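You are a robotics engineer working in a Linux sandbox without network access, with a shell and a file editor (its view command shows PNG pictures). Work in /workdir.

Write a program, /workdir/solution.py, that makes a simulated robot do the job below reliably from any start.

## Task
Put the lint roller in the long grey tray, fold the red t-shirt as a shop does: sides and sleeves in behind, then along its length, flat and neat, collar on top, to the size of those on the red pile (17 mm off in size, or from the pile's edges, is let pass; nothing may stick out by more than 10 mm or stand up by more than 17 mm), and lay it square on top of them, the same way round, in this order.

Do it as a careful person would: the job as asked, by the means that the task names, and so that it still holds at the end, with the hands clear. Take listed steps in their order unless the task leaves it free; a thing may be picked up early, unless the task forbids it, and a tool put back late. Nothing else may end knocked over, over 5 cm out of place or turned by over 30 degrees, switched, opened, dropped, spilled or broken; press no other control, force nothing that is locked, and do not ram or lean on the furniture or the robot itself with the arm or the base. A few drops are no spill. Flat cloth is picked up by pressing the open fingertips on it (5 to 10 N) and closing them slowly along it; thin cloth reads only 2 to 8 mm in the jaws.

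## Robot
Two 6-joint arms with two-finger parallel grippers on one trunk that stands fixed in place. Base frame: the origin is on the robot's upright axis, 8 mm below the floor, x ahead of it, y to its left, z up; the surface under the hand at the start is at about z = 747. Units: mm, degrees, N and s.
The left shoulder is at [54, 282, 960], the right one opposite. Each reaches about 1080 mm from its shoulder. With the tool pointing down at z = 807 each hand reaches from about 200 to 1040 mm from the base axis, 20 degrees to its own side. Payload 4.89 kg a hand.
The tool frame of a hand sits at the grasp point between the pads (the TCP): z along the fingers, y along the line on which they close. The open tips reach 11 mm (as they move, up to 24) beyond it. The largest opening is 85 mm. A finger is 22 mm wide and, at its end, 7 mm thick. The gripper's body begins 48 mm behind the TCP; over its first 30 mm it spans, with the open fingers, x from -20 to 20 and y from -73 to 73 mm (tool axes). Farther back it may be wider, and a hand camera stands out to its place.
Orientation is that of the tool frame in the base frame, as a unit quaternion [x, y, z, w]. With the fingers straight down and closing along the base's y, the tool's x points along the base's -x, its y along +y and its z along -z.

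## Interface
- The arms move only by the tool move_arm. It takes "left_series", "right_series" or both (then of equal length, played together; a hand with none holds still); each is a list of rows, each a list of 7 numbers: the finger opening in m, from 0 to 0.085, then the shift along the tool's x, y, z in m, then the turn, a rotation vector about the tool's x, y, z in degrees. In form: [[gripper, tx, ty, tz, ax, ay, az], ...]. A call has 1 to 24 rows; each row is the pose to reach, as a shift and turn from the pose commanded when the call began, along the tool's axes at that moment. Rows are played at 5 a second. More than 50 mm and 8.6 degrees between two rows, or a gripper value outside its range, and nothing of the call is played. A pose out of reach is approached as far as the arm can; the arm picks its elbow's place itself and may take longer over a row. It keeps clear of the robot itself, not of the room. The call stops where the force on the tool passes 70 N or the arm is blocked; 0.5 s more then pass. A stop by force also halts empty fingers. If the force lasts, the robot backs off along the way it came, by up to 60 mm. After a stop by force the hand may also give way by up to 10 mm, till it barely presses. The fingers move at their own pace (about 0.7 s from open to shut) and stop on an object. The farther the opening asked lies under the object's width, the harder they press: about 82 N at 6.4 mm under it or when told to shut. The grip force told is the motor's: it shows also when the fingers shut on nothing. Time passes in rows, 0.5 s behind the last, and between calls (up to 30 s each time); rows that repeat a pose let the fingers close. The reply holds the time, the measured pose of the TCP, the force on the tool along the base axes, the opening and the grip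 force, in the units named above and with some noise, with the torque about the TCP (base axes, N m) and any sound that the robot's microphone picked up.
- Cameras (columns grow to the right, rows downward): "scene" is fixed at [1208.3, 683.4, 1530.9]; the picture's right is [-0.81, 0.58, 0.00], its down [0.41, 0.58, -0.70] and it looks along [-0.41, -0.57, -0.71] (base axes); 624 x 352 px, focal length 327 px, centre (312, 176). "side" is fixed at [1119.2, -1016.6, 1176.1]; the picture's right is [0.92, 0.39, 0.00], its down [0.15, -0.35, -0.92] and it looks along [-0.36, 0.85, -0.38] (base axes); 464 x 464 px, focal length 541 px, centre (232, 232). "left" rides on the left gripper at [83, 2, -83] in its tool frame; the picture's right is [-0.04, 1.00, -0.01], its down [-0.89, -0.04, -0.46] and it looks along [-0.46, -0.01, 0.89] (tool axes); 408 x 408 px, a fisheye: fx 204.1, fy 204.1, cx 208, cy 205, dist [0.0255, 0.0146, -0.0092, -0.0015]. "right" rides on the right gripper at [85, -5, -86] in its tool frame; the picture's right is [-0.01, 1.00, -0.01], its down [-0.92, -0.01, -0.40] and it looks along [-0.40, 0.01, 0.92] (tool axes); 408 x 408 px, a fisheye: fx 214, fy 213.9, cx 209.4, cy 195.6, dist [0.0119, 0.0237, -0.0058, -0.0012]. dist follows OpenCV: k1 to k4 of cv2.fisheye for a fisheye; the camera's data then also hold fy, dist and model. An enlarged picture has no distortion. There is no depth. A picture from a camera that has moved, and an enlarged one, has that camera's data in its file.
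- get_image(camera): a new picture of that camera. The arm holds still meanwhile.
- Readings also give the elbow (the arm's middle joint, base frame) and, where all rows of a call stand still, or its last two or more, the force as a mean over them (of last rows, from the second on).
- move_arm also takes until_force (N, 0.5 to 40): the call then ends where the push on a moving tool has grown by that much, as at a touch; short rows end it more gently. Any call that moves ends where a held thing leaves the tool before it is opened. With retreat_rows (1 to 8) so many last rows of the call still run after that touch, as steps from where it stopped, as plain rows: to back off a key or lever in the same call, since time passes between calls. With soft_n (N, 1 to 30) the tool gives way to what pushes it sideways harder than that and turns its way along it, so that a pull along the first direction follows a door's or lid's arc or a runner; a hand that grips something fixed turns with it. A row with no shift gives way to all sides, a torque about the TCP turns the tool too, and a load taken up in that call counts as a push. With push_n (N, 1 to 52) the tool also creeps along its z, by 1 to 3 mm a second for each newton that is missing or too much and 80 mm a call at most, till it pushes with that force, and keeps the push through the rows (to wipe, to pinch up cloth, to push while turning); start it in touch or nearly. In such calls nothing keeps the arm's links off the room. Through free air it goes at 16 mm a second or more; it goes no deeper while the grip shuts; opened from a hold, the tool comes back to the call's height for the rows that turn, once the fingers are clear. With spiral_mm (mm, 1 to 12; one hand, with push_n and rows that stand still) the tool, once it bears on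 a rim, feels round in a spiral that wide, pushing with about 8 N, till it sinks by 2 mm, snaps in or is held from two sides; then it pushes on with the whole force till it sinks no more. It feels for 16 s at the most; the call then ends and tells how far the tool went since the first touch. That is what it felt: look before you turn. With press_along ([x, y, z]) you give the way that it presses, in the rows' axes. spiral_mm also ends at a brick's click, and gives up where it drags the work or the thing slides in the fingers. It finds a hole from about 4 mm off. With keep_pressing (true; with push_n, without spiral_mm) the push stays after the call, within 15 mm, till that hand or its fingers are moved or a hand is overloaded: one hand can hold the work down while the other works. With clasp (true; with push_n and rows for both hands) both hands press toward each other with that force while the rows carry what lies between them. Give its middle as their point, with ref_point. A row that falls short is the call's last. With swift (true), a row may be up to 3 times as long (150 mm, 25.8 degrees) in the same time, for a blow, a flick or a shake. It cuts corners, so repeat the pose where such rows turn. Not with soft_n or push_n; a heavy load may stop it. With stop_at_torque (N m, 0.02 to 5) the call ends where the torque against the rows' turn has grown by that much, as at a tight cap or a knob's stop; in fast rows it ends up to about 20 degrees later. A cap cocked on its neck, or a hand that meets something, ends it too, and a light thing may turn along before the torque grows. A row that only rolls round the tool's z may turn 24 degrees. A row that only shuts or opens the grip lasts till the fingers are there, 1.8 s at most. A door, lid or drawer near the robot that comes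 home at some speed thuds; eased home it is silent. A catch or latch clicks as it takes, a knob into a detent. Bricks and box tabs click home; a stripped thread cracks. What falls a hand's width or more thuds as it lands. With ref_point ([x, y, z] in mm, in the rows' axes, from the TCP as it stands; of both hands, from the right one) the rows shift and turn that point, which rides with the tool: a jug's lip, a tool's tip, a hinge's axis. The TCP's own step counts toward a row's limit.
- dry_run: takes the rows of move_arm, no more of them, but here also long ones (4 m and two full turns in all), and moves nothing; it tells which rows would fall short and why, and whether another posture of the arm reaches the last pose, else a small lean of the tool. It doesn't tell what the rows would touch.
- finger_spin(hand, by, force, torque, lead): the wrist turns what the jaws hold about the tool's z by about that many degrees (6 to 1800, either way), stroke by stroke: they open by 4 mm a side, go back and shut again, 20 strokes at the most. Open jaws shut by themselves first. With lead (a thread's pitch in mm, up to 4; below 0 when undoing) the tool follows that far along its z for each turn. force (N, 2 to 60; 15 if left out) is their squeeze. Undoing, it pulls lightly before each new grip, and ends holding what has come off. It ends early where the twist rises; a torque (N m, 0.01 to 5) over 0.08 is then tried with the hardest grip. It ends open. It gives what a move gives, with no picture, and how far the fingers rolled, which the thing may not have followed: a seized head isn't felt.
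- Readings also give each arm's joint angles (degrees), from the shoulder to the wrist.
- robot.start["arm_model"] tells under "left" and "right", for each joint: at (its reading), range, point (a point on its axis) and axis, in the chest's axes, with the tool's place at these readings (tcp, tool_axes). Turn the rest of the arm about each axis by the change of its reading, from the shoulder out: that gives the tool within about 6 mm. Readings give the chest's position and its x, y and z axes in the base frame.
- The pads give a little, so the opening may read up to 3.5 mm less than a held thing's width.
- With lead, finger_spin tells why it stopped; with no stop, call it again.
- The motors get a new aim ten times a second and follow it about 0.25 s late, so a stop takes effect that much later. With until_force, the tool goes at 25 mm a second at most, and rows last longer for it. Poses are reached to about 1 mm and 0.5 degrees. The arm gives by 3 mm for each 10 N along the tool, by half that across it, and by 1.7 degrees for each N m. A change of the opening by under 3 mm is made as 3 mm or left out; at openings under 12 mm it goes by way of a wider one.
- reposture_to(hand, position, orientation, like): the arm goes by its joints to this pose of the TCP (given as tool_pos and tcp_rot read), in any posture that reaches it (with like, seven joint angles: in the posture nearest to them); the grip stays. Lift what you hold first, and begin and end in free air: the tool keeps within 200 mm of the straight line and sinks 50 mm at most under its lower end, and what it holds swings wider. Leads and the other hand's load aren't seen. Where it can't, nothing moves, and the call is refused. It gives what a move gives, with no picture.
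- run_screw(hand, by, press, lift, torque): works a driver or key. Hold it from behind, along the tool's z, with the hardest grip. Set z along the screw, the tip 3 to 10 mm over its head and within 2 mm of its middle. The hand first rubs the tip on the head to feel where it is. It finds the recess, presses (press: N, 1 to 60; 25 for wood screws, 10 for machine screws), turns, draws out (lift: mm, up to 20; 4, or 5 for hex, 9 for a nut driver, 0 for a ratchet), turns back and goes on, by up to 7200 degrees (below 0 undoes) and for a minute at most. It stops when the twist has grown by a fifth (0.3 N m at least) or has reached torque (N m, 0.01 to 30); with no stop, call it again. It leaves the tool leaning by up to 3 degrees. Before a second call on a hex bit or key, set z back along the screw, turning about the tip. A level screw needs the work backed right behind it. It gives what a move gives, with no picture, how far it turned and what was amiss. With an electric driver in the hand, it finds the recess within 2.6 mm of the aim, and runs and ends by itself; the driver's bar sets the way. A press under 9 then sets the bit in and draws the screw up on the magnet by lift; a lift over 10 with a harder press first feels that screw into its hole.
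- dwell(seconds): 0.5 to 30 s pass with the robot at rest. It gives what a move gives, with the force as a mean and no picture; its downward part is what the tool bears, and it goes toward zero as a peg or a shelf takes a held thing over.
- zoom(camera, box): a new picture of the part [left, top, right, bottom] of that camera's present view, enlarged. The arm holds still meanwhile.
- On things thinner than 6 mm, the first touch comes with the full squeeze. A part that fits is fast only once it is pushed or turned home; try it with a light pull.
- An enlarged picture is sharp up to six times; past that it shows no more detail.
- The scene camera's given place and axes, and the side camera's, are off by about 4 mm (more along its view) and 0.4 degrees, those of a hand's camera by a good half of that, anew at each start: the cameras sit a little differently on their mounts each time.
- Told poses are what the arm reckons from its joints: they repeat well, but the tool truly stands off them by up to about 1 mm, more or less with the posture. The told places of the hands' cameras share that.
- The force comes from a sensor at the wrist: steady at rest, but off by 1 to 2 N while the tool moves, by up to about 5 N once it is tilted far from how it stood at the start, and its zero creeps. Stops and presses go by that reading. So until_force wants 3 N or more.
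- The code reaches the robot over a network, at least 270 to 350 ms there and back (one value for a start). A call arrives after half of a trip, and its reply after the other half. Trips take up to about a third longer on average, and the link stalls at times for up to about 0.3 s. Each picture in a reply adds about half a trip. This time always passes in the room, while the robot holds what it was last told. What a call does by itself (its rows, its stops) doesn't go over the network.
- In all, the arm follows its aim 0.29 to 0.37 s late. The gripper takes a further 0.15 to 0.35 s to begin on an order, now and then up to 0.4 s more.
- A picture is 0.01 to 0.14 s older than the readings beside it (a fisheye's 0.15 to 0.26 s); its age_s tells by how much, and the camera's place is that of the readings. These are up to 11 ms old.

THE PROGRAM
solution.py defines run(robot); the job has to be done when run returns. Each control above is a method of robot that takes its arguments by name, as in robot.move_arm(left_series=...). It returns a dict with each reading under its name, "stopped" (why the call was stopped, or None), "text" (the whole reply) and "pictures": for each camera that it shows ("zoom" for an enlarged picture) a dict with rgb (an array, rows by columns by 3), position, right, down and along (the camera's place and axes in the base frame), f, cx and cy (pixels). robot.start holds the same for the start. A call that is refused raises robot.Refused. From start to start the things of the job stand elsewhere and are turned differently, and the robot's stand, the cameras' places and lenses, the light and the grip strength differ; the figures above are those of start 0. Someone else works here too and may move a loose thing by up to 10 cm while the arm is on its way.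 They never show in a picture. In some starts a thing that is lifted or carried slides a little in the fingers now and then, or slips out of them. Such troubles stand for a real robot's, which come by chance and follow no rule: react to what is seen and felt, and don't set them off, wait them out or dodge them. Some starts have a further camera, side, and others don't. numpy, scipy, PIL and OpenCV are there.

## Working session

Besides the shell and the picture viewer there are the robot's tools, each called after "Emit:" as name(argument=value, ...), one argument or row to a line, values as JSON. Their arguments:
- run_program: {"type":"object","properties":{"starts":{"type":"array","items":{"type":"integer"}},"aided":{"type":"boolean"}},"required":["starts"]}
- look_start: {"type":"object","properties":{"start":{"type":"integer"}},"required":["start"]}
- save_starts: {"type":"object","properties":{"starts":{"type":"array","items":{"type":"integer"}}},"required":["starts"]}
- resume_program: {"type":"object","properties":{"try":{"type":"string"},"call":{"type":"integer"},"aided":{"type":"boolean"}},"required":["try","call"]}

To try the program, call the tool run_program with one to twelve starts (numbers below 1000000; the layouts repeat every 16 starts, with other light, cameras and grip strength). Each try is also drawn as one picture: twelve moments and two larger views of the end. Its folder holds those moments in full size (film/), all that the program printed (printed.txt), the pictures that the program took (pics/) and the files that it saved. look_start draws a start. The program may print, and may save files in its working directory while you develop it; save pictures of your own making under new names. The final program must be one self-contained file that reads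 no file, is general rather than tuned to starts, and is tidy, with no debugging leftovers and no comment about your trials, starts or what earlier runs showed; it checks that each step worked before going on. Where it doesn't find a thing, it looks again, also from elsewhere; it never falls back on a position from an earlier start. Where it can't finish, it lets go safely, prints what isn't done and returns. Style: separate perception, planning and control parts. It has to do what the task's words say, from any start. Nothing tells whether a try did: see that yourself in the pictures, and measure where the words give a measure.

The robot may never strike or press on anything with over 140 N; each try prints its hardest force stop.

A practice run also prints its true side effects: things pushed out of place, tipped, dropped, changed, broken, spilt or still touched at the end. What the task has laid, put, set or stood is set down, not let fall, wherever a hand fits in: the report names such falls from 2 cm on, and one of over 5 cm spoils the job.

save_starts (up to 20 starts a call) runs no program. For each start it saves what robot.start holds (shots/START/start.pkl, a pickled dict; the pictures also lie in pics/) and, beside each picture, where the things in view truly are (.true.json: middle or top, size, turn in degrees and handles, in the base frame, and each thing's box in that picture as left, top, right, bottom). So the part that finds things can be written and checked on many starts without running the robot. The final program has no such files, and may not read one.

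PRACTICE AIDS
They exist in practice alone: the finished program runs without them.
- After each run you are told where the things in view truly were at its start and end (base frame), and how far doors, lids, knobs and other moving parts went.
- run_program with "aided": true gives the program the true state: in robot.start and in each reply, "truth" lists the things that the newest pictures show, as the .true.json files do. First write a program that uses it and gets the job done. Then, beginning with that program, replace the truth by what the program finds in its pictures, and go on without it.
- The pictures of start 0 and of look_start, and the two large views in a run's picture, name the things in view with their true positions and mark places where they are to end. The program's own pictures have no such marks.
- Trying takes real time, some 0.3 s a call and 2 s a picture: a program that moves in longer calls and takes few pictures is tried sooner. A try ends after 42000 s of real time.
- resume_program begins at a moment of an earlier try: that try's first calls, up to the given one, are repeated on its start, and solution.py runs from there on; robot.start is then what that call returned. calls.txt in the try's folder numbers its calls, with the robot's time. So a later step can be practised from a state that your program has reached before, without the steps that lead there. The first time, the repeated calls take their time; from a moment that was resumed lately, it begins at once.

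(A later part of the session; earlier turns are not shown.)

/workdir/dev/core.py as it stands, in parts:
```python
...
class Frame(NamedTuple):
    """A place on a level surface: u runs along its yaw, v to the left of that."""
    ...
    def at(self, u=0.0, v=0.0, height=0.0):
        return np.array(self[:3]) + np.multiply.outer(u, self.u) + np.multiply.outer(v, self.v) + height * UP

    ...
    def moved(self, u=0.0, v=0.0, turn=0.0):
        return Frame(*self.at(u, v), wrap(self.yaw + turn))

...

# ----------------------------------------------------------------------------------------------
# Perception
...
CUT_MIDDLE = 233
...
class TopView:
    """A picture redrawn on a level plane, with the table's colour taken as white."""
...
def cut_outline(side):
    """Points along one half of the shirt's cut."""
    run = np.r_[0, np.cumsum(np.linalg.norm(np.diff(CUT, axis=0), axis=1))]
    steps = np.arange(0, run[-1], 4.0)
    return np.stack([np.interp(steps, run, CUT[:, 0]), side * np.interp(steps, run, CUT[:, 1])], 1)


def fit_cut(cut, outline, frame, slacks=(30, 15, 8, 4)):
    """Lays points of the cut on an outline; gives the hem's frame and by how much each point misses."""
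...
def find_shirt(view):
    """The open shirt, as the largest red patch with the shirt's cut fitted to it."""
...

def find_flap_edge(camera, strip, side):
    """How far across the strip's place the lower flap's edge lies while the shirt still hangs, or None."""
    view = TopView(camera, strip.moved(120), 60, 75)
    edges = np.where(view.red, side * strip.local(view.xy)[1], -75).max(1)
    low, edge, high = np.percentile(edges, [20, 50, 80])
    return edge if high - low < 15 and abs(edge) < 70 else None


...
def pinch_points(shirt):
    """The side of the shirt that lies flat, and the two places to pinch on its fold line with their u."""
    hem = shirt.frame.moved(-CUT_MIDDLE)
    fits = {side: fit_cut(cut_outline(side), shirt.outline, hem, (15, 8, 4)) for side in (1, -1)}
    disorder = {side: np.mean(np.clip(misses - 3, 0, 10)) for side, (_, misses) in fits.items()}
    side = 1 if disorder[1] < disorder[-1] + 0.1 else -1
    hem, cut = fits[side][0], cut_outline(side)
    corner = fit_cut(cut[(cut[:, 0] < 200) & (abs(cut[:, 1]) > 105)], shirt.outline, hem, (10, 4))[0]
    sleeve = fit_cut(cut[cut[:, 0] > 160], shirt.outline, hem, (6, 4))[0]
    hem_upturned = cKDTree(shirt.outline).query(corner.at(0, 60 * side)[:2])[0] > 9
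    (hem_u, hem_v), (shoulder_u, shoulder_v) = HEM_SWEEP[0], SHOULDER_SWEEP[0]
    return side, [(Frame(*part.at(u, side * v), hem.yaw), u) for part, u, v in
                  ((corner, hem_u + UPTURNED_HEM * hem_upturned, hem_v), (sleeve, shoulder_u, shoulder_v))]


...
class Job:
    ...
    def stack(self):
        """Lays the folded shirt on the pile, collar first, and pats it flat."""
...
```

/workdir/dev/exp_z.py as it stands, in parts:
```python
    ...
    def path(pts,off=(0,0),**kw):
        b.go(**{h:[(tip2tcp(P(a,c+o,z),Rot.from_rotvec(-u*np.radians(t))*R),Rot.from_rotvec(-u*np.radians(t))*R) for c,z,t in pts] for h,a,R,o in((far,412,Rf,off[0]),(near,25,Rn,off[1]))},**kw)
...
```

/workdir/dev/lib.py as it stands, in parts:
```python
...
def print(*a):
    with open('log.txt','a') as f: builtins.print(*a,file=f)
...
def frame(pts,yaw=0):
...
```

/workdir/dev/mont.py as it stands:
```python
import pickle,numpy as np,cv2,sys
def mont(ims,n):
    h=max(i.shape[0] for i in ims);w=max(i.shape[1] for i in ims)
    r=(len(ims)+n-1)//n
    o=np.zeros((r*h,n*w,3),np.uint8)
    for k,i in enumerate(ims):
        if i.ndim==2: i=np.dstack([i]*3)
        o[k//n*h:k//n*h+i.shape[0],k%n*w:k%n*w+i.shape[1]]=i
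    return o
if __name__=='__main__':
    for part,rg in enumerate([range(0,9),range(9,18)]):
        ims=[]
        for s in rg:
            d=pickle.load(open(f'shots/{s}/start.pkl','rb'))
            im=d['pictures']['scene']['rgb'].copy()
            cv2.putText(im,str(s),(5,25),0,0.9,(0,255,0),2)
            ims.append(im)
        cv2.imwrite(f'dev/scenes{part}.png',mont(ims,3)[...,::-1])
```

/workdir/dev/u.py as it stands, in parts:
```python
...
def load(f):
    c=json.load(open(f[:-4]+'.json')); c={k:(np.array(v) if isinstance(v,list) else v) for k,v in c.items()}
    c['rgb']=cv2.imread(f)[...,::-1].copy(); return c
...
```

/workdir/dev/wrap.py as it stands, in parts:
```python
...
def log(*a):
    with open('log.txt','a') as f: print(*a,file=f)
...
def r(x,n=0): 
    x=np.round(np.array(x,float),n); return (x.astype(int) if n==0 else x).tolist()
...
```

```bash
cd /workdir && sed -n 885,1150p dev/core.py; cat dev/t_shirt.py; cat dev/u.py
```

```text
            for setback in (0.14, 0.26, 0.38) if place else ():
                hand = hand_for(place)
                self.move_over({hand: (place.x - setback * radius, place.y)}, height)
                thing = finder(self.close_view(hand, Frame(place.x, place.y, self.table + level), radius))
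                if thing and thing.whole and thing.frame.distance(place) < 50:
                    return at_level(thing, self.table)
                place = thing.frame if thing else self.spot(finder, level, [self.picture(hand)])
                if place is None:
                    break
        raise Trouble(f'the {name} was not found')


class Job:
    """The steps of the task, each checked before the next begins."""

    def __init__(self, robot):
        self.arms = Arms(robot)
        self.eyes = Eyes(robot, self.arms)
        self.seen = {}
        self.table_felt = False
        self.shirt = self.pile = self.last_side = self.strip = self.packet = None
        # For each thing: its finder, its outline's level, the radius to view and the camera's height.
        self.things = {
            'lint roller': (find_roller, 24, 170, 300),
            'tray': (find_tray, 22, 185, 340),
            'shirt': (find_shirt, 3, 330, 440),
            'pile': (lambda view: find_folded(view, (180, 300), (640, -1000)), 52, 160, 390),
            'strip': (lambda view: find_folded(view, (370, 490), self.seen['strip']), 8, 290, 420),
            'folded shirt': (lambda view: find_folded(view, (170, 310), self.seen['folded shirt']), 20, 165, 340),
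            'stack': (lambda view: find_folded(view, (170, 330), self.pile.frame), 76, 160, 400),
        }

    @property
    def table(self):
        return self.eyes.table

    def locate(self, name):
        finder, *view = self.things[name]
        thing = self.eyes.locate(name, finder, self.seen.get(name), *view)
        self.seen[name] = thing.frame
        return thing

    def look_around(self):
        cameras = self.eyes.survey(Eyes.STATIONS[0])
        self.eyes.table = table_height(*cameras, Eyes.WORK)
        for name in ('lint roller', 'tray', 'shirt', 'pile'):
            self.seen[name] = self.eyes.spot(*self.things[name][:2], cameras)
        self.shirt = self.locate('shirt')

    # The lint roller

    def stow_roller(self):
        """Puts the roller in the tray; where the tray's hand cannot reach it, the other one brings it nearer."""
        self.look_around()
        tray, tray_stays, roller = self.locate('tray'), False, None
        for _ in range(12):
            before, roller = roller, self.locate('lint roller')
            roller_stays = before is not None and roller.frame.distance(before.frame) < 8
            if roller.frame.distance(tray.frame) < tray.length / 2 and lies_in(roller, self.locate('tray')):
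                return
            tray_hand = hand_for(tray.frame)
            turn = 180 * (abs(wrap(roller.frame.yaw - 10 * SIDE[tray_hand])) > 90)
            hold = roller.frame.moved(ROLL_BALANCE * roller.length, 0, turn)
            ahead = -hold.local(roller.frame.at())[0]
            hand = tray_hand if can_take(tray_hand, hold) else OTHER[tray_hand]
            try:
                if not self.pick_roller(hand, roller, hold, roller_stays):
                    continue
                if hand != tray_hand:
                    self.lay_roller(hand, relay_place(self.shirt, hand, ahead))
                    continue
                if self.roller_to_tray(hand, hold, tray, ahead, tray_stays):
                    continue
            except Slipped:
                self.seen['lint roller'] = Frame(*self.arms.pose(hand).tcp)
                self.arms.set_grip(hand, 60)
            former, tray = tray, self.locate('tray')
            tray_stays = tray.frame.distance(former.frame) < 8
        raise Trouble('the lint roller would not go into the tray')

    def pick_roller(self, hand, roller, hold, roller_stays):
        """Takes the roller where it balances and lifts it; tells whether the hand has it."""
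        arms = self.arms
        arms.travel({hand: roll_pose(hand, hold, 70, OPEN), OTHER[hand]: parked(OTHER[hand], self.table)},
                    self.table + 94)
        if not (roller_stays or roller_lies_at(self.eyes.picture(hand), at_level(roller, self.table + 26))):
            return False
        arms.follow({hand: [roll_pose(hand, hold, 52, 68)]}, 80)
        support = arms.feel_down(hand, 80)
        arms.follow({hand: [arms.pose(hand).shifted(9 * UP)]})
        arms.set_grip(hand, 0)
        held = 30 < arms.gap(hand) < 58
        if held and support is not None and not self.table_felt:
            self.eyes.table, self.table_felt = support, True
        if held:
            self.carry_roller(hand, [arms.pose(hand).shifted(CARRY_HEIGHT * UP)], 100)
        else:
            arms.set_grip(hand, 68)
            arms.follow({hand: [arms.pose(hand).shifted(60 * UP)]})
        return held

    def carry_roller(self, hand, way, speed=180):
        try:
            self.arms.follow({hand: way}, speed)
        finally:
            if self.arms.gap(hand) < 10:
                raise Slipped('the lint roller slipped out')

    def lay_roller(self, hand, place):
        """Sets the held roller down at a place by touch, and lets go of it."""
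        place = place._replace(z=self.table)
        self.carry_roller(hand, [roll_pose(hand, place, 5 + CARRY_HEIGHT)])
        for _ in range(2):
            touch = self.arms.feel_down(hand, CARRY_HEIGHT + 10)
            if touch is None or touch < self.table + 18:
                break
        self.arms.set_grip(hand, max(40, self.arms.gap(hand)) + 15)
        self.arms.follow({hand: [self.arms.pose(hand).shifted(60 * UP)]}, 150)
        self.seen['lint roller'] = place

    def roller_to_tray(self, hand, origin, tray, ahead, tray_stays):
        """Brings the roller in past the pile; takes it back to `origin` if the tray has been moved."""
        place = tray.frame.moved(ahead)._replace(z=self.table)
        gate = Frame(min(place.x, 900), place.y - 280 * SIDE[hand], self.table, place.yaw)
        halfway = Frame(*(origin.at() + gate.at()) / 2)
        way = [within_reach(hand, tips_at(frame.at(height=5 + CARRY_HEIGHT), pointing_down(frame.yaw)))
               for frame in (halfway, gate) if (origin.y - gate.y) * SIDE[hand] < 0]
        self.carry_roller(hand, way + [roll_pose(hand, place, 5 + CARRY_HEIGHT)])
        arrived = tray_stays or tray_lies_at(self.eyes.picture(hand), at_level(tray, self.table + 22))
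        if way and not arrived:
            self.carry_roller(hand, way[::-1])
        self.lay_roller(hand, place if arrived else origin)
        return arrived

    # The shirt

    def take_cloth(self, poses, least_gap, press):
        """Pinches cloth with both hands, pressing deeper each time that one gets too little."""
        for attempt in range(3):
            self.arms.travel({hand: pose.shifted(50 * UP) for hand, pose in poses.items()}, self.table + 70)
            if min(self.arms.pinch(poses, press + attempt).values()) > least_gap:
                return
            self.arms.let_go(poses, poses['left'].grip)
        raise Trouble('the fingers did not get hold of the cloth')

    def carry_cloth(self, ways, speed):
        self.arms.follow(ways, speed)
        if not all(self.arms.holds(hand) for hand in ways):
            raise Slipped('the cloth slipped out of the fingers')

    def leave_cloth(self, ways, opening, speed):
        self.arms.let_go(ways, opening, ())
        self.arms.follow({hand: [pose._replace(grip=opening) for pose in way] for hand, way in ways.items()}, speed)

    def measure_pile(self):
        """Finds the pile, and the height of its top by touch."""
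        pile = self.locate('pile')
        hand = hand_for(pile.frame)
        self.arms.travel({hand: tips_at(pile.frame.at(height=85), pointing_down(0), 40)}, self.table + 110)
        top = self.arms.feel_down(hand, 70)
        if top is None:
            raise Trouble('the top of the pile was not felt')
        self.pile = at_level(pile, top)

    def fold_sides(self):
        """Lifts the shirt by one fold line and lays it down to and fro, so that both sides end behind."""
        self.measure_pile()
        self.last_side, pinches = pinch_points(at_level(self.locate('shirt'), self.table + 2))
        self.stand_clear()
        for place, plans in side_fold_plans(self.last_side, pinches, self.pile):
            if self.arms.could_follow(whole_ways(plans)):
                break
        else:
            raise Trouble('the shirt lies out of reach')
        self.take_cloth(stage(plans, 0), 1.5, 0.5)
        for index, speed in ((1, 220), (2, 150), (3, 110)):
            self.carry_cloth(stage(plans, index), speed)
        self.leave_cloth(stage(plans, 4), 22, 100)
        self.seen['strip'] = place.moved(220)
        self.strip = self.locate('strip')
        if abs(self.strip.width - self.pile.width) > 30 or self.strip.sticks_out > 30:
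            raise Trouble('the sides did not end behind the shirt')

    def fold_length(self):
        """Lifts the strip by its waist and lays it down toward the robot, the hem's half underneath."""
        pinches, up, down = plan_length_fold(at_level(self.strip, self.table + 2), self.last_side)
        self.take_cloth(pinches, 3.5, 1)
        self.carry_cloth(up, 150)
        self.carry_cloth(down, 130)
        self.arms.let_go(SIDE, 30)
        self.seen['folded shirt'] = self.strip.frame.moved(-35)
        self.packet = self.locate('folded shirt')
        if abs(self.packet.length - self.pile.length) > 35:
            raise Trouble('the fold did not come out at the middle')

    def bite_fold(self):
        """Takes the folded shirt by its fold; gives the ways that bring it to the pile."""
        for _ in range(3):
            self.pile = at_level(self.locate('pile'), self.pile.frame.z)
            self.stand_clear()
            for bites, up, over, down, off in carry_plans(self.strip, self.packet, self.pile):
                spare = {hand: [pose.shifted(-SPARE_ROOM * self.pile.frame.u) for pose in (down[hand][-1], *off[hand])]
                         for hand in SIDE}
                if self.arms.could_follow({hand: [bites[hand], *up[hand], *over[hand], *down[hand], *spare[hand]]
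                                           for hand in SIDE}):
                    break
            else:
                raise Trouble('the pile lies out of reach')
            ahead = self.packet.frame.u
            self.arms.travel({hand: bites[hand].shifted(45 * UP - 25 * ahead) for hand in SIDE}, self.table + 150)
            if min(self.arms.bite(bites, ahead).values()) > 2.5:
                return up, over, down, off
            self.arms.let_go(SIDE, 40)
            self.packet = self.locate('folded shirt')
        raise Trouble('the fingers did not get hold of the fold')

    def stack(self):
        """Lays the folded shirt on the pile, collar first, and pats it flat."""
        *ways, off = self.bite_fold()
        for way, speed in zip(ways, (150, 180, 120)):
            self.carry_cloth(way, speed)
        self.leave_cloth(off, 30, 80)
        hand, pats = hand_for(self.pile.frame), plan_pats(self.pile)
        self.arms.travel({OTHER[hand]: parked(OTHER[hand], self.table)}, self.table + 170)
        self.arms.travel({hand: pats[0]}, self.table + 170)
        self.arms.play({hand: pats})
        self.seen['stack'] = self.pile.frame
        faults = faults_of(self.locate('stack'), self.pile)
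        if faults:
            raise Trouble(f'the shirt lies on the pile, but {" and ".join(faults)}')

    def stand_clear(self):
        self.eyes.move_over({}, 0)

    def give_up(self):
        """Sets down what the hands still hold, lets go of it and stands clear."""
        holding = [hand for hand in SIDE if self.arms.holds(hand)]
        if holding:
            drop = min(self.arms.pose(hand).tcp[2] for hand in holding) - self.table - 30
            ways = {hand: [self.arms.pose(hand).shifted(-drop * UP)] for hand in holding}
            with contextlib.suppress(Trouble):
                self.arms.follow(ways, 25, until_force=5)
            with contextlib.suppress(Trouble):
                self.arms.let_go(holding, min(OPEN, 22 + max(map(self.arms.gap, holding))))
        with contextlib.suppress(Trouble):
            self.stand_clear()


def run(robot):
    job = Job(robot)
    steps = [('put the lint roller in the tray', job.stow_roller),
             ('fold the sides in', job.fold_sides),
             ('fold the shirt along its length', job.fold_length),
             ('lay it square on the pile', job.stack),
             ('take the hands clear', job.stand_clear)]
    for number, (_, step) in enumerate(steps):
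        try:
            step()
        except (Trouble, robot.Refused) as trouble:
            print(f'Stopped: {trouble}. Not done: {"; ".join(name for name, _ in steps[number:])}.')
            with contextlib.suppress(robot.Refused):
                job.give_up()
            return
    print('Done: the lint roller is in the tray and the folded shirt is on the pile.')
"""shirt fit on all recorded close views, with scale errors"""
import sys,glob,pickle,re,ast,time; sys.path.insert(0,'/workdir/dev')
from wrap import *
from multiprocessing import Pool
cv2.setNumThreads(1)
def one(d):
    t=open(d+'/log.txt').read(); N=int(d.split('start')[-1]); o=[]
    L=re.findall(r'#(\d+) rt\d+ shirt (\[.*?\])',t)
    if not L: return o
    n,S=L[-1]; S=ast.literal_eval(S); c,T=pickle.load(open(glob.glob(d+f'/c{int(n):03d}_*')[0],'rb'))
    for dz in (-12,0,12):
        t0=time.process_time(); sh=find_shirt(TopView(c,Frame(S[0]+dz,S[1]-dz,S[2]+3+dz),330,330)); dt=time.process_time()-t0
        hem=sh.frame.moved(-CUT_MIDDLE); cut=np.vstack([cut_outline(k)[::k] for k in (1,-1)])
        lk=np.mean(cKDTree(sh.outline).query(hem.at(*cut.T)[:,:2])[0]<10)-2*np.mean([cv2.pointPolygonTest(cut.astype(np.float32),a,True)<-15 for a in np.transpose(hem.local(sh.outline[::8]))])
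        side,pin=pinch_points(sh)
        o.append((N%16,N,dz,sh.frame.yaw,lk,sh.whole,side,*pin[0][0][:2],*pin[1][0][:2],pin[0][1],dt))
    return o
if __name__=='__main__':
    R=np.array([q for o in Pool(4).map(one,[d for b in sys.argv[1:] for d in sorted(glob.glob(f'runs/{b}_*'))]) for q in o])
    for L in range(16):
        a=R[R[:,0]==L]; z=a[(a[:,2]==0)&(a[:,5]>0)]
        print(L,len(a)//3,'yaw',r([a[:,3].min(),a[:,3].max()],1),'like',r(a[:,4].min(),2),'whole',r(a[:,5].mean(),2),'side',r(z[:,6].mean(),2),'ptp',r(np.ptp(z[:,7:12],axis=0)))
    print(R[:,-1].max())
"""unaided batch: python dev/u.py BATCH  -> dev/a.png (strip, packet, stack per start); truth of pile top at end in dev/ends.txt"""
import sys,glob,json,os; sys.path.insert(0,'/workdir/dev')
from wrap import *
from mont import mont
def load(f):
    c=json.load(open(f[:-4]+'.json')); c={k:(np.array(v) if isinstance(v,list) else v) for k,v in c.items()}
    c['rgb']=cv2.imread(f)[...,::-1].copy(); return c
ends={int(l.split()[0]):[float(x) for x in l.split()[1:]] for l in open('dev/ends.txt') if l.strip()}
ims=[]
sel=[int(a) for a in sys.argv[2:]]
for d in sorted(glob.glob(f'runs/{sys.argv[1]}_*')):
    N=int(d.split('start')[-1])
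    if sel and N not in sel: continue
    x,y,z,yaw=ends[N][:4]; P=Frame(x,y,z+10.5,yaw+90); T=z-52.5
    fs=sorted(glob.glob(d+'/pics/*.png')); fs=[f for i,f in enumerate(fs) if not(i+1<len(fs) and 'zoom' in fs[i+1])]
    cs=[load(f) for f in fs[-4:]]
    near=lambda c:Frame(c['position'][0]+30,c['position'][1],T)
    s=find_folded(TopView(cs[0],near(cs[0])._replace(z=T+8),290,290),(370,490),near(cs[0]))
    k=find_folded(TopView(cs[1],near(cs[1])._replace(z=T+20),165,165),(170,310),near(cs[1]))
    p=find_folded(TopView(cs[2],P._replace(z=T+52,yaw=0),160,160),(170,310),P)
    e=find_folded(TopView(cs[3],P._replace(z=T+76,yaw=0),160,160),(170,330),P)
    if None in(s,k,p,e): print(N,'incomplete'); continue
    w=lambda t:str(r(t.widths[np.linspace(0,len(t.widths)-1,4).astype(int)])).replace(' ','')
    v=TopView(cs[3],P._replace(z=T+76),160,160); b=max(v.blobs(v.red,18000,mend=9,trim=3),key=lambda b:b[0].sum())[0]; U,V=P.local(v.xy[b])
    print(N,f'strip L{s.length:.0f}{w(s)} o{s.sticks_out:.0f} | pk L{k.length:.0f}{w(k)} o{k.sticks_out:.0f} | pile {p.length:.0f}x{p.width:.0f} | end L{e.length:.0f}{w(e)} o{e.sticks_out:.0f} u{r([U.min(),U.max()])} v{r([V.min(),V.max()])} yaw{e.frame.yaw-P.yaw:.1f}')
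    a=rect(cs[0],s.frame,240,120,1.6); b=rect(cs[1],k.frame,150,120); c=rect(cs[3],P._replace(z=T+76),150,125).copy()
    cv2.rectangle(c,(125-94,150-114),(125+94,150+114),(0,255,0),1); cv2.putText(c,str(N),(2,14),0,.5,(255,0,0),1)
    ims.append(np.hstack([a,b,c]))
cv2.imwrite('dev/a.png',mont(ims,3 if len(ims)>4 else 2))
```

```bash
cd /workdir && python - <<'E'
import re
s=open('dev/core.py').read()
a=s.index('def find_flap_edge'); b=s.index('# ------',a)
s=s[:a]+s[b:]
open('dev/core.py','w').write(s)
E
cat dev/wrap.py | head -80; cat > dev/t_side2.py <<'E'
"""side choice on all recorded close views"""
import sys,glob,pickle,re,ast,time; sys.path.insert(0,'/workdir/dev')
from wrap import *
from multiprocessing import Pool
cv2.setNumThreads(1)
def one(d):
    t=open(d+'/log.txt').read(); N=int(d.split('start')[-1]); o=[]
    L=re.findall(r'#(\d+) rt\d+ shirt (\[.*?\])',t)
    if not L: return o
    n,S=L[-1]; S=ast.literal_eval(S); c,T=pickle.load(open(glob.glob(d+f'/c{int(n):03d}_*')[0],'rb'))
    sh=find_shirt(TopView(c,Frame(S[0],S[1],S[2]+3),330,330))
    return [(N,sh)]
if __name__=='__main__':
    R=[q for o in Pool(4).map(one,[d for b in sys.argv[1:] for d in sorted(glob.glob(f'runs/{b}_*'))]) for q in o]
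    pickle.dump([(N,tuple(sh.frame),sh.outline,sh.whole) for N,sh in R],open('dev/shirts.pkl','wb'))
E
python dev/t_side2.py 016 017 019 021 022 023 025 027; cat > dev/t_side3.py <<'E'
import sys,pickle; sys.path.insert(0,'/workdir/dev')
from wrap import *
R=pickle.load(open('dev/shirts.pkl','rb'))
for L in range(16):
  if L in (3,6,8,9,10,12,15):
    for N,f,o,w in R:
        if N%16!=L: continue
        hem=Frame(*f).moved(-CUT_MIDDLE)
        fits = {side: fit_cut(cut_outline(side), o, hem, (15, 8, 4)) for side in (1, -1)}
        dis = [np.mean(np.clip(m - 3, 0, 10)) for side, (_, m) in fits.items()]
        print(L,N,w,r(f[3],1),r(dis,2),r([fits[k][0].yaw for k in (1,-1)],1))
E
python dev/t_side3.py
```

```text
"""development harness: logs calls, truth and pictures"""
import os,time,pickle,traceback,numpy as np,cv2
import core
from core import *
T0=time.time()
def log(*a):
    with open('log.txt','a') as f: print(*a,file=f)
def start_no(): return int(os.getcwd().split('start')[-1].split('_')[0])
def r(x,n=0): 
    x=np.round(np.array(x,float),n); return (x.astype(int) if n==0 else x).tolist()
class Proxy:
    def __init__(s,robot):
        s.robot=robot; s.start=robot.start; s.Refused=robot.Refused; s.truth={}; s.n=0; s.lastpic=None; s.note(robot.start)
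    def note(s,rep):
        for t in sorted(rep.get('truth') or [],key=lambda t:t.get('centre',[0,0,0])[2]): s.truth[t['name']]=t
    def __getattr__(s,name):
        f=getattr(s.robot,name)
        def call(**kw):
            rep=f(**kw); s.note(rep); s.n+=1
            for k,c in (rep.get('pictures') or {}).items():
                s.lastpic=c; pickle.dump((c,dict(s.truth)),open(f'c{s.n:03d}_{kw.get("camera")}_{k}.pkl','wb'))
            if name=='dry_run' and 'short' in rep['text']: log(' dry',rep['text'][:260].replace('\n',' '))
            if name=='move_arm':
                with open('moves.txt','a') as o:
                    print(s.n,f"[{rep['t']:.0f}] rt{time.time()-T0:.0f}",*[f"{h[0]}:{r(rep[h+'_tool_pos'],1)} g{rep[h+'_finger_gap']} F{rep[h+'_ft_force']}" for h in SIDE if h+'_series' in kw],rep['stopped'] or '',[l[:300] for l in rep['text'].split('\n') if 'short' in l] or '',*[(k,rep[k]) for k in rep if 'short' in k or 'sound' in k or 'heard' in k],file=o)
            return rep
        return call
def rect(c,frame,hl,hw,step=1.):
    u,v=np.meshgrid(np.arange(hl,-hl,-step),np.arange(hw,-hw,-step),indexing='ij')
    return cv2.remap(c['rgb'],project(c,frame.at(u,v)).astype(np.float32)-.5,None,cv2.INTER_CUBIC)[...,::-1]
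class Dev(Job):
    def __init__(s,robot):
        s.p=Proxy(robot); Job.__init__(s,s.p); s.k=0
        pinch=s.arms.pinch
        def p2(*a,**k):
            g=pinch(*a,**k); log(' pinch',g); return g
        s.arms.pinch=p2
        bite=s.arms.bite
        def b2(*a,**k):
            g=bite(*a,**k); log(' bite',list(g.values()),[s.arms.push(h) for h in g]); return g
        s.arms.bite=b2
    def locate(s,name):
        t=Job.locate(s,name); s.k+=1
        tn={'tray':'long grey tray','shirt':'red t-shirt','pile':'folded red t-shirt','lint roller':'lint roller'}.get(name)
        tr=s.p.truth.get(tn)
        log(f"[{s.arms.reading['t']:.0f}] #{s.p.n} rt{time.time()-T0:.0f}",name,r(t.frame,1),*([r(t.length),r(t.width)] if name!='shirt' else []),*(['true',tr['centre'],tr.get('yaw')] if tr else []))
        if name in('strip','folded shirt','stack'):
            log('   widths',r(t.widths[::3]),'out',r(t.sticks_out)); s.rep(name,t.frame)
        if name not in('pile',): cv2.imwrite(f"t{s.k:02d}_{name.split()[0]}.png",rect(s.p.lastpic,Frame(t.frame.x,t.frame.y,s.table+s.things[name][1]),s.things[name][2]-20,min(s.things[name][2]-20,150 if name=='strip' else 999)))
        return t
    def rep(s,tag,frame):
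        t=s.p.truth.get('red t-shirt')
        if not t: return
        f=lambda q:r([*frame.local(q),q[2]-frame.z])
        log('  ',tag,'own',[f(q) for q in t['own_corners']],'neck',f(t['neck']),'mid',f(t['centre']),'top',r(t['top_z']-frame.z),'corn',[f(q)[:2] for q in t['corners']])
    def stereo(s,tag,P,hand='right'):
        cs=[]
        for v in (-40,40):
            s.arms.travel({hand:viewpoint(hand,P.moved(-10,v),300),OTHER[hand]:parked(OTHER[hand],s.table)},P.z+100)
            s.eyes.close_view(hand,P._replace(z=P.z+20),130); cs.append(s.p.lastpic)
        pickle.dump((cs,P),open(f'stereo_{tag}.pkl','wb'))
    def final(s,tag):
        t=s.p.truth['folded red t-shirt']; s.rep(tag,Frame(*t['centre'][:2],t['foot_top_z'][1],t['yaw']+90))
    def peek(s,tag,frame):
        s.p.get_image(camera='scene'); s.rep(tag,frame)
    def snap(s,name,p,rad=170,cams=('side','scene'),n=1):
        for cam in [c for c in cams if c in s.p.start['pictures']][:n]:
            c=s.p.start['pictures'][cam]; h,w=c['rgb'].shape[:2]
            u=project(c,p); k=rad*c['f']/np.linalg.norm(np.array(p)-c['position']); kv=k*h/w
            if w>h: k*=1.3;kv*=1.3
            k=min(k,w/2);kv=min(kv,h/2); u=np.clip(u,[k,kv],[w-k,h-kv])
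            q=s.p.zoom(camera=cam,box=[int(u[0]-k),int(u[1]-kv),int(u[0]+k),int(u[1]+kv)])
            cv2.imwrite(f'v_{name}_{cam}.png',q['pictures']['zoom']['rgb'][...,::-1])
def guarded(f):
    def run(robot):
        try: f(robot)
        except Exception: log(traceback.format_exc()); print('EXC')
    return run
3 259 True 7.4 [0.02, 3.42] [7.5, 7.4]
3 291 True 7.3 [0.88, 3.8] [7.0, 8.1]
3 291 True 7.2 [0.76, 3.78] [6.9, 8.0]
3 339 True 7.1 [0.06, 3.51] [6.9, 7.7]
6 246 True 3.8 [0.75, 4.66] [3.9, 4.8]
6 262 True 4.3 [0.36, 4.5] [4.0, 4.9]
6 278 True 4.3 [0.01, 3.86] [4.5, 5.0]
6 294 True 3.9 [0.59, 4.59] [4.2, 4.8]
6 294 True 3.9 [0.63, 4.58] [3.9, 4.8]
6 310 False 4.2 [1.0, 4.37] [4.2, 5.1]
6 294 True 4.3 [1.98, 4.82] [3.5, 4.8]
8 248 True 8.4 [3.32, 0.44] [6.9, 9.4]
8 280 True 8.3 [3.51, 1.26] [7.2, 9.7]
8 296 True 8.9 [3.09, 0.29] [7.1, 9.6]
8 296 True 8.8 [3.09, 0.27] [7.1, 9.6]
8 312 False 8.7 [3.06, 0.13] [6.6, 9.6]
8 328 True 8.7 [3.28, 0.47] [7.1, 9.2]
8 280 True 8.4 [3.54, 1.37] [7.3, 9.7]
8 328 True 8.6 [3.23, 0.34] [7.1, 9.3]
8 344 True 8.6 [2.91, 0.11] [6.7, 9.4]
9 249 True -1.0 [3.24, 1.11] [-0.8, -1.1]
9 265 True -0.8 [3.27, 1.29] [-1.0, -0.6]
9 281 True -0.9 [3.3, 1.43] [-1.1, -0.9]
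9 297 True -0.9 [3.25, 1.2] [-0.8, -1.0]
9 297 True -0.9 [3.25, 1.19] [-0.8, -0.9]
9 313 True -1.0 [3.27, 1.22] [-1.2, -0.9]
9 313 True -1.1 [3.26, 1.21] [-1.3, -0.9]
10 266 True -3.6 [2.8, 0.85] [-4.0, -3.5]
10 282 True -3.5 [2.42, 0.21] [-3.5, -3.7]
10 298 True -3.5 [2.77, 0.4] [-3.9, -3.9]
10 298 True -3.5 [2.77, 0.42] [-3.8, -3.9]
10 314 True -3.4 [2.42, 0.14] [-3.4, -3.9]
10 298 True -3.4 [2.78, 0.47] [-3.9, -3.7]
10 362 True -3.2 [2.95, 1.27] [-4.0, -3.1]
12 252 True 5.2 [2.26, 2.24] [3.3, 9.5]
12 268 True 5.6 [1.78, 1.71] [3.8, 8.8]
12 300 True 5.8 [1.25, 1.02] [4.1, 8.1]
12 300 True 5.6 [1.2, 1.01] [4.0, 8.1]
12 316 True 5.8 [1.07, 0.79] [4.1, 8.0]
12 332 True 6.9 [1.65, 1.54] [4.4, 8.3]
12 300 True 5.7 [1.24, 1.01] [4.1, 8.1]
12 316 True 5.9 [0.98, 0.72] [4.1, 8.1]
12 332 True 5.5 [1.62, 1.46] [4.4, 8.4]
12 348 True 6.6 [1.4, 1.25] [4.2, 8.2]
12 364 True 6.0 [0.9, 0.62] [3.9, 7.8]
12 348 True 6.5 [1.36, 1.27] [4.1, 8.1]
12 364 True 5.6 [0.91, 0.72] [3.8, 7.8]
15 271 True 1.6 [0.63, 0.23] [-1.8, 3.0]
15 303 True 3.2 [2.83, 1.58] [-1.5, 3.2]
15 303 True 3.5 [3.36, 1.58] [-1.1, 3.3]
15 319 True 2.4 [0.9, 0.55] [-1.8, 3.4]
15 335 True 2.0 [0.83, 0.44] [-1.8, 3.1]
15 351 True 1.6 [0.56, 0.09] [-1.6, 3.0]
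15 335 True 2.0 [0.79, 0.41] [-1.9, 3.1]
15 351 True 1.7 [0.53, 0.1] [-1.6, 2.9]
```

```bash
cd /workdir && cat > dev/t_side4.py <<'E'
import sys,pickle; sys.path.insert(0,'/workdir/dev')
from wrap import *
from mont import mont
R=pickle.load(open('dev/shirts.pkl','rb'))
ims=[]
for N,f,o,w in R:
    if N not in (252,268,332,364,351,303) : continue
    if any(N==n for n,_ in ims): continue
    F=Frame(*f); hem=F.moved(-CUT_MIDDLE)
    im=np.full((520,600,3),255,np.uint8)
    px=lambda p:(np.stack([300-(p[:,1]-F.y),260-(p[:,0]-F.x)],1)).astype(int)
    for q in px(o): cv2.circle(im,tuple(q),0,(0,0,0))
    for side,col in((1,(255,0,0)),(-1,(0,0,255))):
        fr,m=fit_cut(cut_outline(side), o, hem, (15, 8, 4))
        for q in px(fr.at(*cut_outline(side).T)): cv2.circle(im,tuple(q),1,col)
    cv2.putText(im,str(N),(5,20),0,.6,(0,0,0))
    ims.append((N,im))
cv2.imwrite('dev/a.png',mont([i for _,i in ims],3))
E
python dev/t_side4.py; ls runs | grep -E "252|268|284"; grep -h -i "side" runs/*252/log.txt runs/*268/log.txt | head
```

```text
013_start252
014_start252
015_start252
016_start252
017_start268
    j.fold_sides(); j.pile=pile
  File "/workdir/dev/core.py", line 893, in fold_sides
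```

View /workdir/dev/a.png

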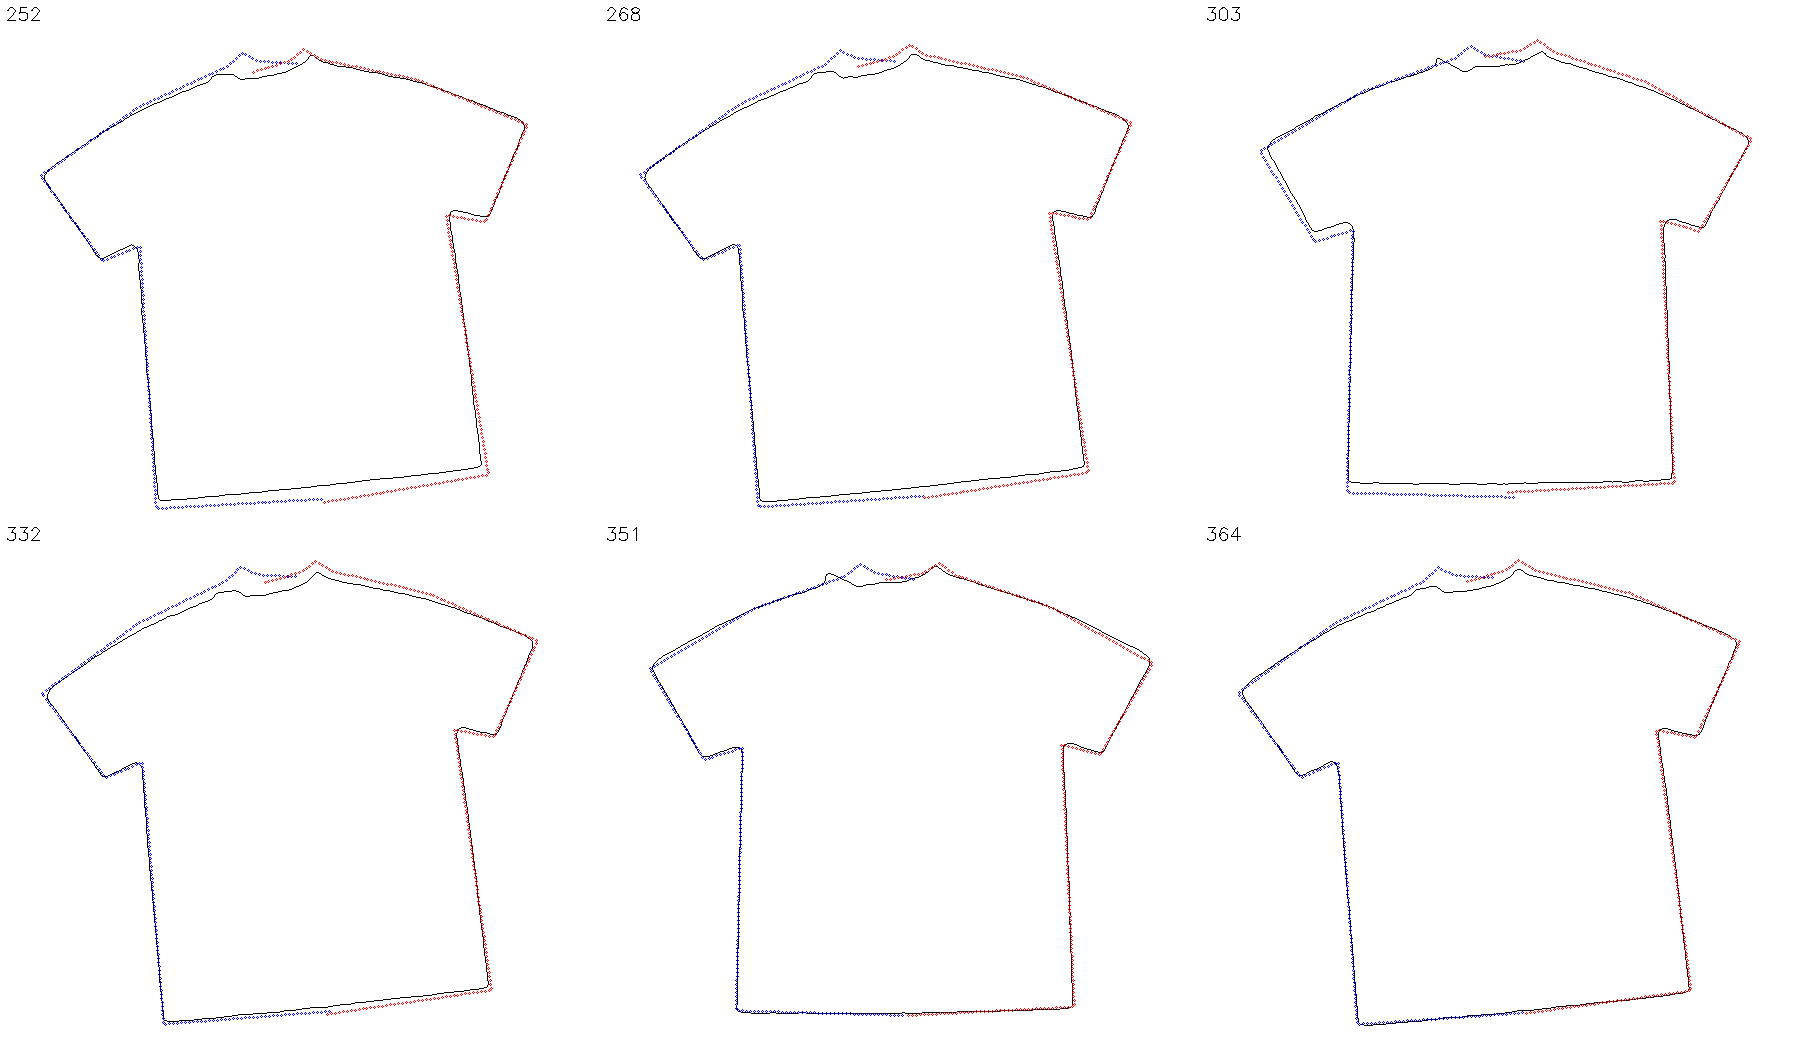

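```bash
cd /workdir && cat > dev/t_side3.py <<'E'
import sys,pickle; sys.path.insert(0,'/workdir/dev')
from wrap import *
R=pickle.load(open('dev/shirts.pkl','rb'))
S=np.arange(0.94,1.061,0.015)
for L in range(16):
    out=[]
    for N,f,o,w in R:
        if N%16!=L: continue
        hem=Frame(*f).moved(-CUT_MIDDLE)
        d=[min((np.mean(np.clip(fit_cut(k*cut_outline(side), o, hem, (15, 8, 4))[1] - 3, 0, 10)),k) for k in S) for side in (1,-1)]
        out.append(f'{N}:{d[0][0]:.2f}/{d[1][0]:.2f}@{min(d)[1]:.3f}')
    print(L,*out)
E
python dev/t_side3.py
```

```text
0 240:0.00/0.00@0.985 256:0.01/0.01@0.985 272:0.00/0.02@0.985 288:0.01/0.00@0.985 288:0.02/0.00@0.985
1 257:0.00/0.01@0.985 305:0.01/0.01@0.985 337:0.01/0.00@1.000 305:0.01/0.00@0.985
2 242:0.00/0.01@1.000 258:0.00/0.00@1.000 274:0.01/0.02@0.970 290:0.00/0.00@0.985 290:0.00/0.00@0.985 290:0.01/0.00@0.985
3 259:0.02/3.26@1.000 291:0.03/3.26@0.970 291:0.07/3.26@0.985 339:0.00/3.28@0.985
4 244:0.01/0.02@0.985 276:0.01/0.00@1.000 292:0.00/0.01@1.000 292:0.01/0.02@1.000
5 245:0.01/0.01@0.985 261:0.02/0.04@0.985 277:0.01/0.01@1.000 309:0.02/0.01@0.985
6 246:0.09/3.74@0.970 262:0.02/3.75@0.985 278:0.01/3.76@1.000 294:0.09/3.75@0.985 294:0.10/3.74@0.985 310:0.81/3.77@0.985 294:0.04/3.74@0.970
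7 247:0.01/0.02@0.985 279:0.00/0.00@1.000 311:0.00/0.00@1.000
8 248:2.57/0.11@0.985 280:2.61/0.04@0.970 296:2.50/0.11@0.985 296:2.53/0.11@0.985 312:2.59/0.09@0.985 328:2.45/0.11@0.985 280:2.60/0.04@0.970 328:2.53/0.06@0.985 344:2.58/0.07@0.985
9 249:3.21/0.98@0.985 265:3.16/0.99@0.985 281:3.18/0.98@0.970 297:3.18/0.97@0.985 297:3.19/0.98@0.985 313:3.17/0.98@0.985 313:3.17/0.98@0.985
10 266:1.56/0.04@0.970 282:1.56/0.01@0.985 298:1.56/0.01@0.985 298:1.56/0.03@0.985 314:1.55/0.04@0.985 298:1.56/0.02@0.985 362:1.57/0.08@0.970
11 251:0.02/0.01@0.985 267:0.00/0.00@0.985 283:0.00/0.00@0.985 299:0.00/0.00@0.985 299:0.00/0.00@0.985 363:0.00/0.00@1.000
12 252:0.64/0.24@0.955 268:0.61/0.19@0.970 300:0.63/0.19@0.985 300:0.63/0.20@0.985 316:0.66/0.13@0.985 332:0.70/0.26@0.970 300:0.65/0.21@0.985 316:0.62/0.12@0.985 332:0.70/0.28@0.970 348:0.69/0.27@0.970 364:0.74/0.20@0.985 348:0.62/0.29@0.970 364:0.75/0.22@0.985
13 253:0.00/0.00@0.985 269:0.00/0.01@0.985 285:0.00/0.01@0.985 301:0.02/0.02@0.985 301:0.03/0.02@0.970
14 254:0.00/0.00@0.985 286:0.00/0.00@0.985 318:0.00/0.01@1.000
15 271:0.59/0.10@0.985 303:0.96/0.24@0.970 303:1.15/0.24@0.970 319:0.54/0.11@0.985 335:0.52/0.13@0.985 351:0.56/0.09@1.000 335:0.53/0.13@0.985 351:0.53/0.10@1.000
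```

```bash
cd /workdir && python - <<'E'
s=open('dev/core.py').read()
old=s[s.index("    hem = shirt.frame.moved(-CUT_MIDDLE)\n    fits = {side"):s.index("    corner = fit_cut(cut[(cut[:, 0] < 200)")]
new='''    def disorder(side):
        return min(np.mean(np.clip(fit_cut(size * cut_outline(side), shirt.outline, rough, (15, 8, 4))[1] - 3, 0, 10))
                   for size in np.arange(0.955, 1.05, 0.015))

    rough = shirt.frame.moved(-CUT_MIDDLE)
    side = 1 if disorder(1) < disorder(-1) + 0.15 else -1
    cut = cut_outline(side)
    hem = fit_cut(cut, shirt.outline, rough, (15, 8, 4))[0]
'''
s=s.replace(old,new)
open('dev/core.py','w').write(s)
E
cat > dev/t_size.py <<'E'
import sys,glob,pickle,re,ast,time; sys.path.insert(0,'/workdir/dev')
from wrap import *
for d in [d for b in sys.argv[1:] for d in sorted(glob.glob(f'runs/{b}_*'))]:
    t=open(d+'/log.txt').read(); N=int(d.split('start')[-1])
    L=re.findall(r'#(\d+) rt\d+ shirt (\[.*?\])',t)
    if not L: continue
    n,S=L[-1]; S=ast.literal_eval(S); c,T=pickle.load(open(glob.glob(d+f'/c{int(n):03d}_*')[0],'rb'))
    sh=find_shirt(TopView(c,Frame(S[0],S[1],S[2]+3),330,330)); hem=sh.frame.moved(-CUT_MIDDLE)
    k=min((np.mean(np.clip(fit_cut(k*cut_outline(side), sh.outline, hem, (15, 8, 4))[1], 0, 6)),k) for k in np.arange(.94,1.03,.005) for side in (1,-1))[1]
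    q=np.array(T['red t-shirt']['own_corners']); p=T['folded red t-shirt']
    st=re.findall(r'strip \[.*?\] (\d+) (\d+)',t)
    print(d[5:],N%16,'k',r(k,3),'true',r(np.linalg.norm(q-np.roll(q,1,0),axis=1)),'table err',r(S[2]-(p['centre'][2]-52.5),1),st[:1],glob.glob(d+f'/c{int(n):03d}_*')[0][-14:])
E
python dev/t_size.py 016 022 023 027
```

```text
016_start240 0 k 0.99 true [357, 333, 356, 505] table err 0.8 [('443', '171')] ight_right.pkl
016_start242 2 k 1.0 true [357, 333, 357, 505] table err 0.3 [('439', '168')] ight_right.pkl
016_start244 4 k 0.995 true [357, 332, 357, 505] table err 0.9 [('428', '167')] ight_right.pkl
016_start245 5 k 0.99 true [357, 332, 358, 504] table err 1.2 [('436', '180')] ight_right.pkl
016_start246 6 k 0.98 true [357, 332, 317, 401] table err 1.2 [('433', '165')] _left_left.pkl
016_start247 7 k 0.985 true [357, 333, 358, 504] table err 0.0 [('432', '162')] ight_right.pkl
016_start248 8 k 0.985 true [367, 334, 357, 478] table err 0.9 [('440', '172')] _left_left.pkl
016_start249 9 k 0.985 true [236, 304, 358, 505] table err 0.5 [('433', '168')] ight_right.pkl
016_start251 11 k 0.995 true [357, 332, 357, 505] table err 0.8 [('430', '173')] ight_right.pkl
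016_start252 12 k 0.96 true [360, 334, 360, 483] table err 1.0 [('424', '164')] _left_left.pkl
016_start253 13 k 0.99 true [357, 333, 357, 504] table err 0.3 [('433', '171')] _left_left.pkl
016_start254 14 k 0.985 true [356, 333, 357, 504] table err 1.2 [('435', '170')] _left_left.pkl
022_start288 0 k 0.99 true [357, 333, 356, 505] table err 1.0 [('442', '168')] ight_right.pkl
022_start290 2 k 0.99 true [357, 333, 357, 505] table err 1.3 [('438', '177')] ight_right.pkl
022_start291 3 k 0.98 true [356, 246, 296, 504] table err 0.7 [('426', '169')] _left_left.pkl
022_start292 4 k 0.995 true [357, 332, 357, 505] table err 1.9 [('434', '173')] ight_right.pkl
022_start294 6 k 0.98 true [357, 332, 315, 402] table err 1.3 [('431', '179')] _left_left.pkl
022_start296 8 k 0.99 true [367, 334, 357, 478] table err 1.0 [('433', '175')] _left_left.pkl
022_start297 9 k 0.985 true [236, 304, 359, 505] table err 0.7 [('437', '170')] ight_right.pkl
022_start298 10 k 0.98 true [300, 270, 359, 504] table err 1.3 [('434', '178')] _left_left.pkl
022_start299 11 k 0.985 true [357, 332, 357, 505] table err 2.8 [('436', '174')] ight_right.pkl
022_start300 12 k 0.975 true [360, 334, 360, 483] table err 0.7 [('435', '187')] _left_left.pkl
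022_start301 13 k 0.98 true [357, 333, 357, 504] table err 1.3 [('429', '170')] _left_left.pkl
022_start303 15 k 0.97 true [359, 334, 359, 478] table err 1.8 [('426', '165')] ight_right.pkl
023_start305 1 k 0.995 true [356, 332, 357, 504] table err 1.3 [('436', '176')] ight_right.pkl
023_start309 5 k 0.99 true [357, 333, 357, 505] table err 1.1 [('435', '171')] ight_right.pkl
023_start310 6 k 0.985 true [357, 332, 317, 401] table err 0.1 [('434', '167')] _left_left.pkl
023_start311 7 k 1.005 true [357, 333, 358, 504] table err 1.4 [('442', '176')] ight_right.pkl
023_start312 8 k 0.995 true [367, 334, 357, 478] table err 1.1 [('430', '171')] _left_left.pkl
023_start313 9 k 0.985 true [236, 304, 359, 505] table err 0.9 [('436', '177')] ight_right.pkl
023_start314 10 k 0.99 true [301, 269, 358, 504] table err 1.2 [('437', '178')] _left_left.pkl
023_start316 12 k 0.98 true [360, 334, 360, 483] table err 1.1 [] _left_left.pkl
023_start318 14 k 0.995 true [356, 333, 357, 504] table err 0.0 [('441', '176')] _left_left.pkl
023_start319 15 k 0.98 true [359, 334, 359, 478] table err 0.5 [('434', '171')] ight_right.pkl
023_start328 8 k 0.985 true [367, 334, 357, 478] table err 0.9 [('432', '170')] _left_left.pkl
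023_start332 12 k 0.97 true [360, 334, 360, 483] table err 1.3 [] _left_left.pkl
027_start290 2 k 0.99 true [357, 333, 357, 505] table err 1.3 [('437', '174')] ight_right.pkl
027_start294 6 k 0.965 true [357, 332, 317, 401] table err 7.5 [] _left_left.pkl
027_start298 10 k 0.98 true [299, 271, 359, 504] table err 1.4 [('434', '181')] _left_left.pkl
027_start305 1 k 0.99 true [356, 332, 357, 504] table err 1.1 [('439', '171')] ight_right.pkl
027_start313 9 k 0.985 true [236, 304, 359, 505] table err 1.1 [('434', '173')] ight_right.pkl
027_start335 15 k 0.99 true [359, 334, 359, 478] table err 1.0 [('435', '180')] ight_right.pkl
027_start339 3 k 0.99 true [356, 246, 296, 504] table err 0.3 [('439', '174')] _left_left.pkl
027_start348 12 k 0.98 true [360, 334, 360, 483] table err 1.2 [('435', '170')] _left_left.pkl
027_start351 15 k 1.0 true [359, 334, 359, 478] table err 1.7 [('444', '177')] ight_right.pkl
027_start362 10 k 0.975 true [299, 271, 359, 504] table err 1.2 [('441', '181')] _left_left.pkl
027_start363 11 k 0.995 true [357, 332, 357, 505] table err 0.6 [('436', '169')] ight_right.pkl
027_start364 12 k 0.985 true [360, 334, 360, 483] table err 1.0 [('436', '185')] _left_left.pkl
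```

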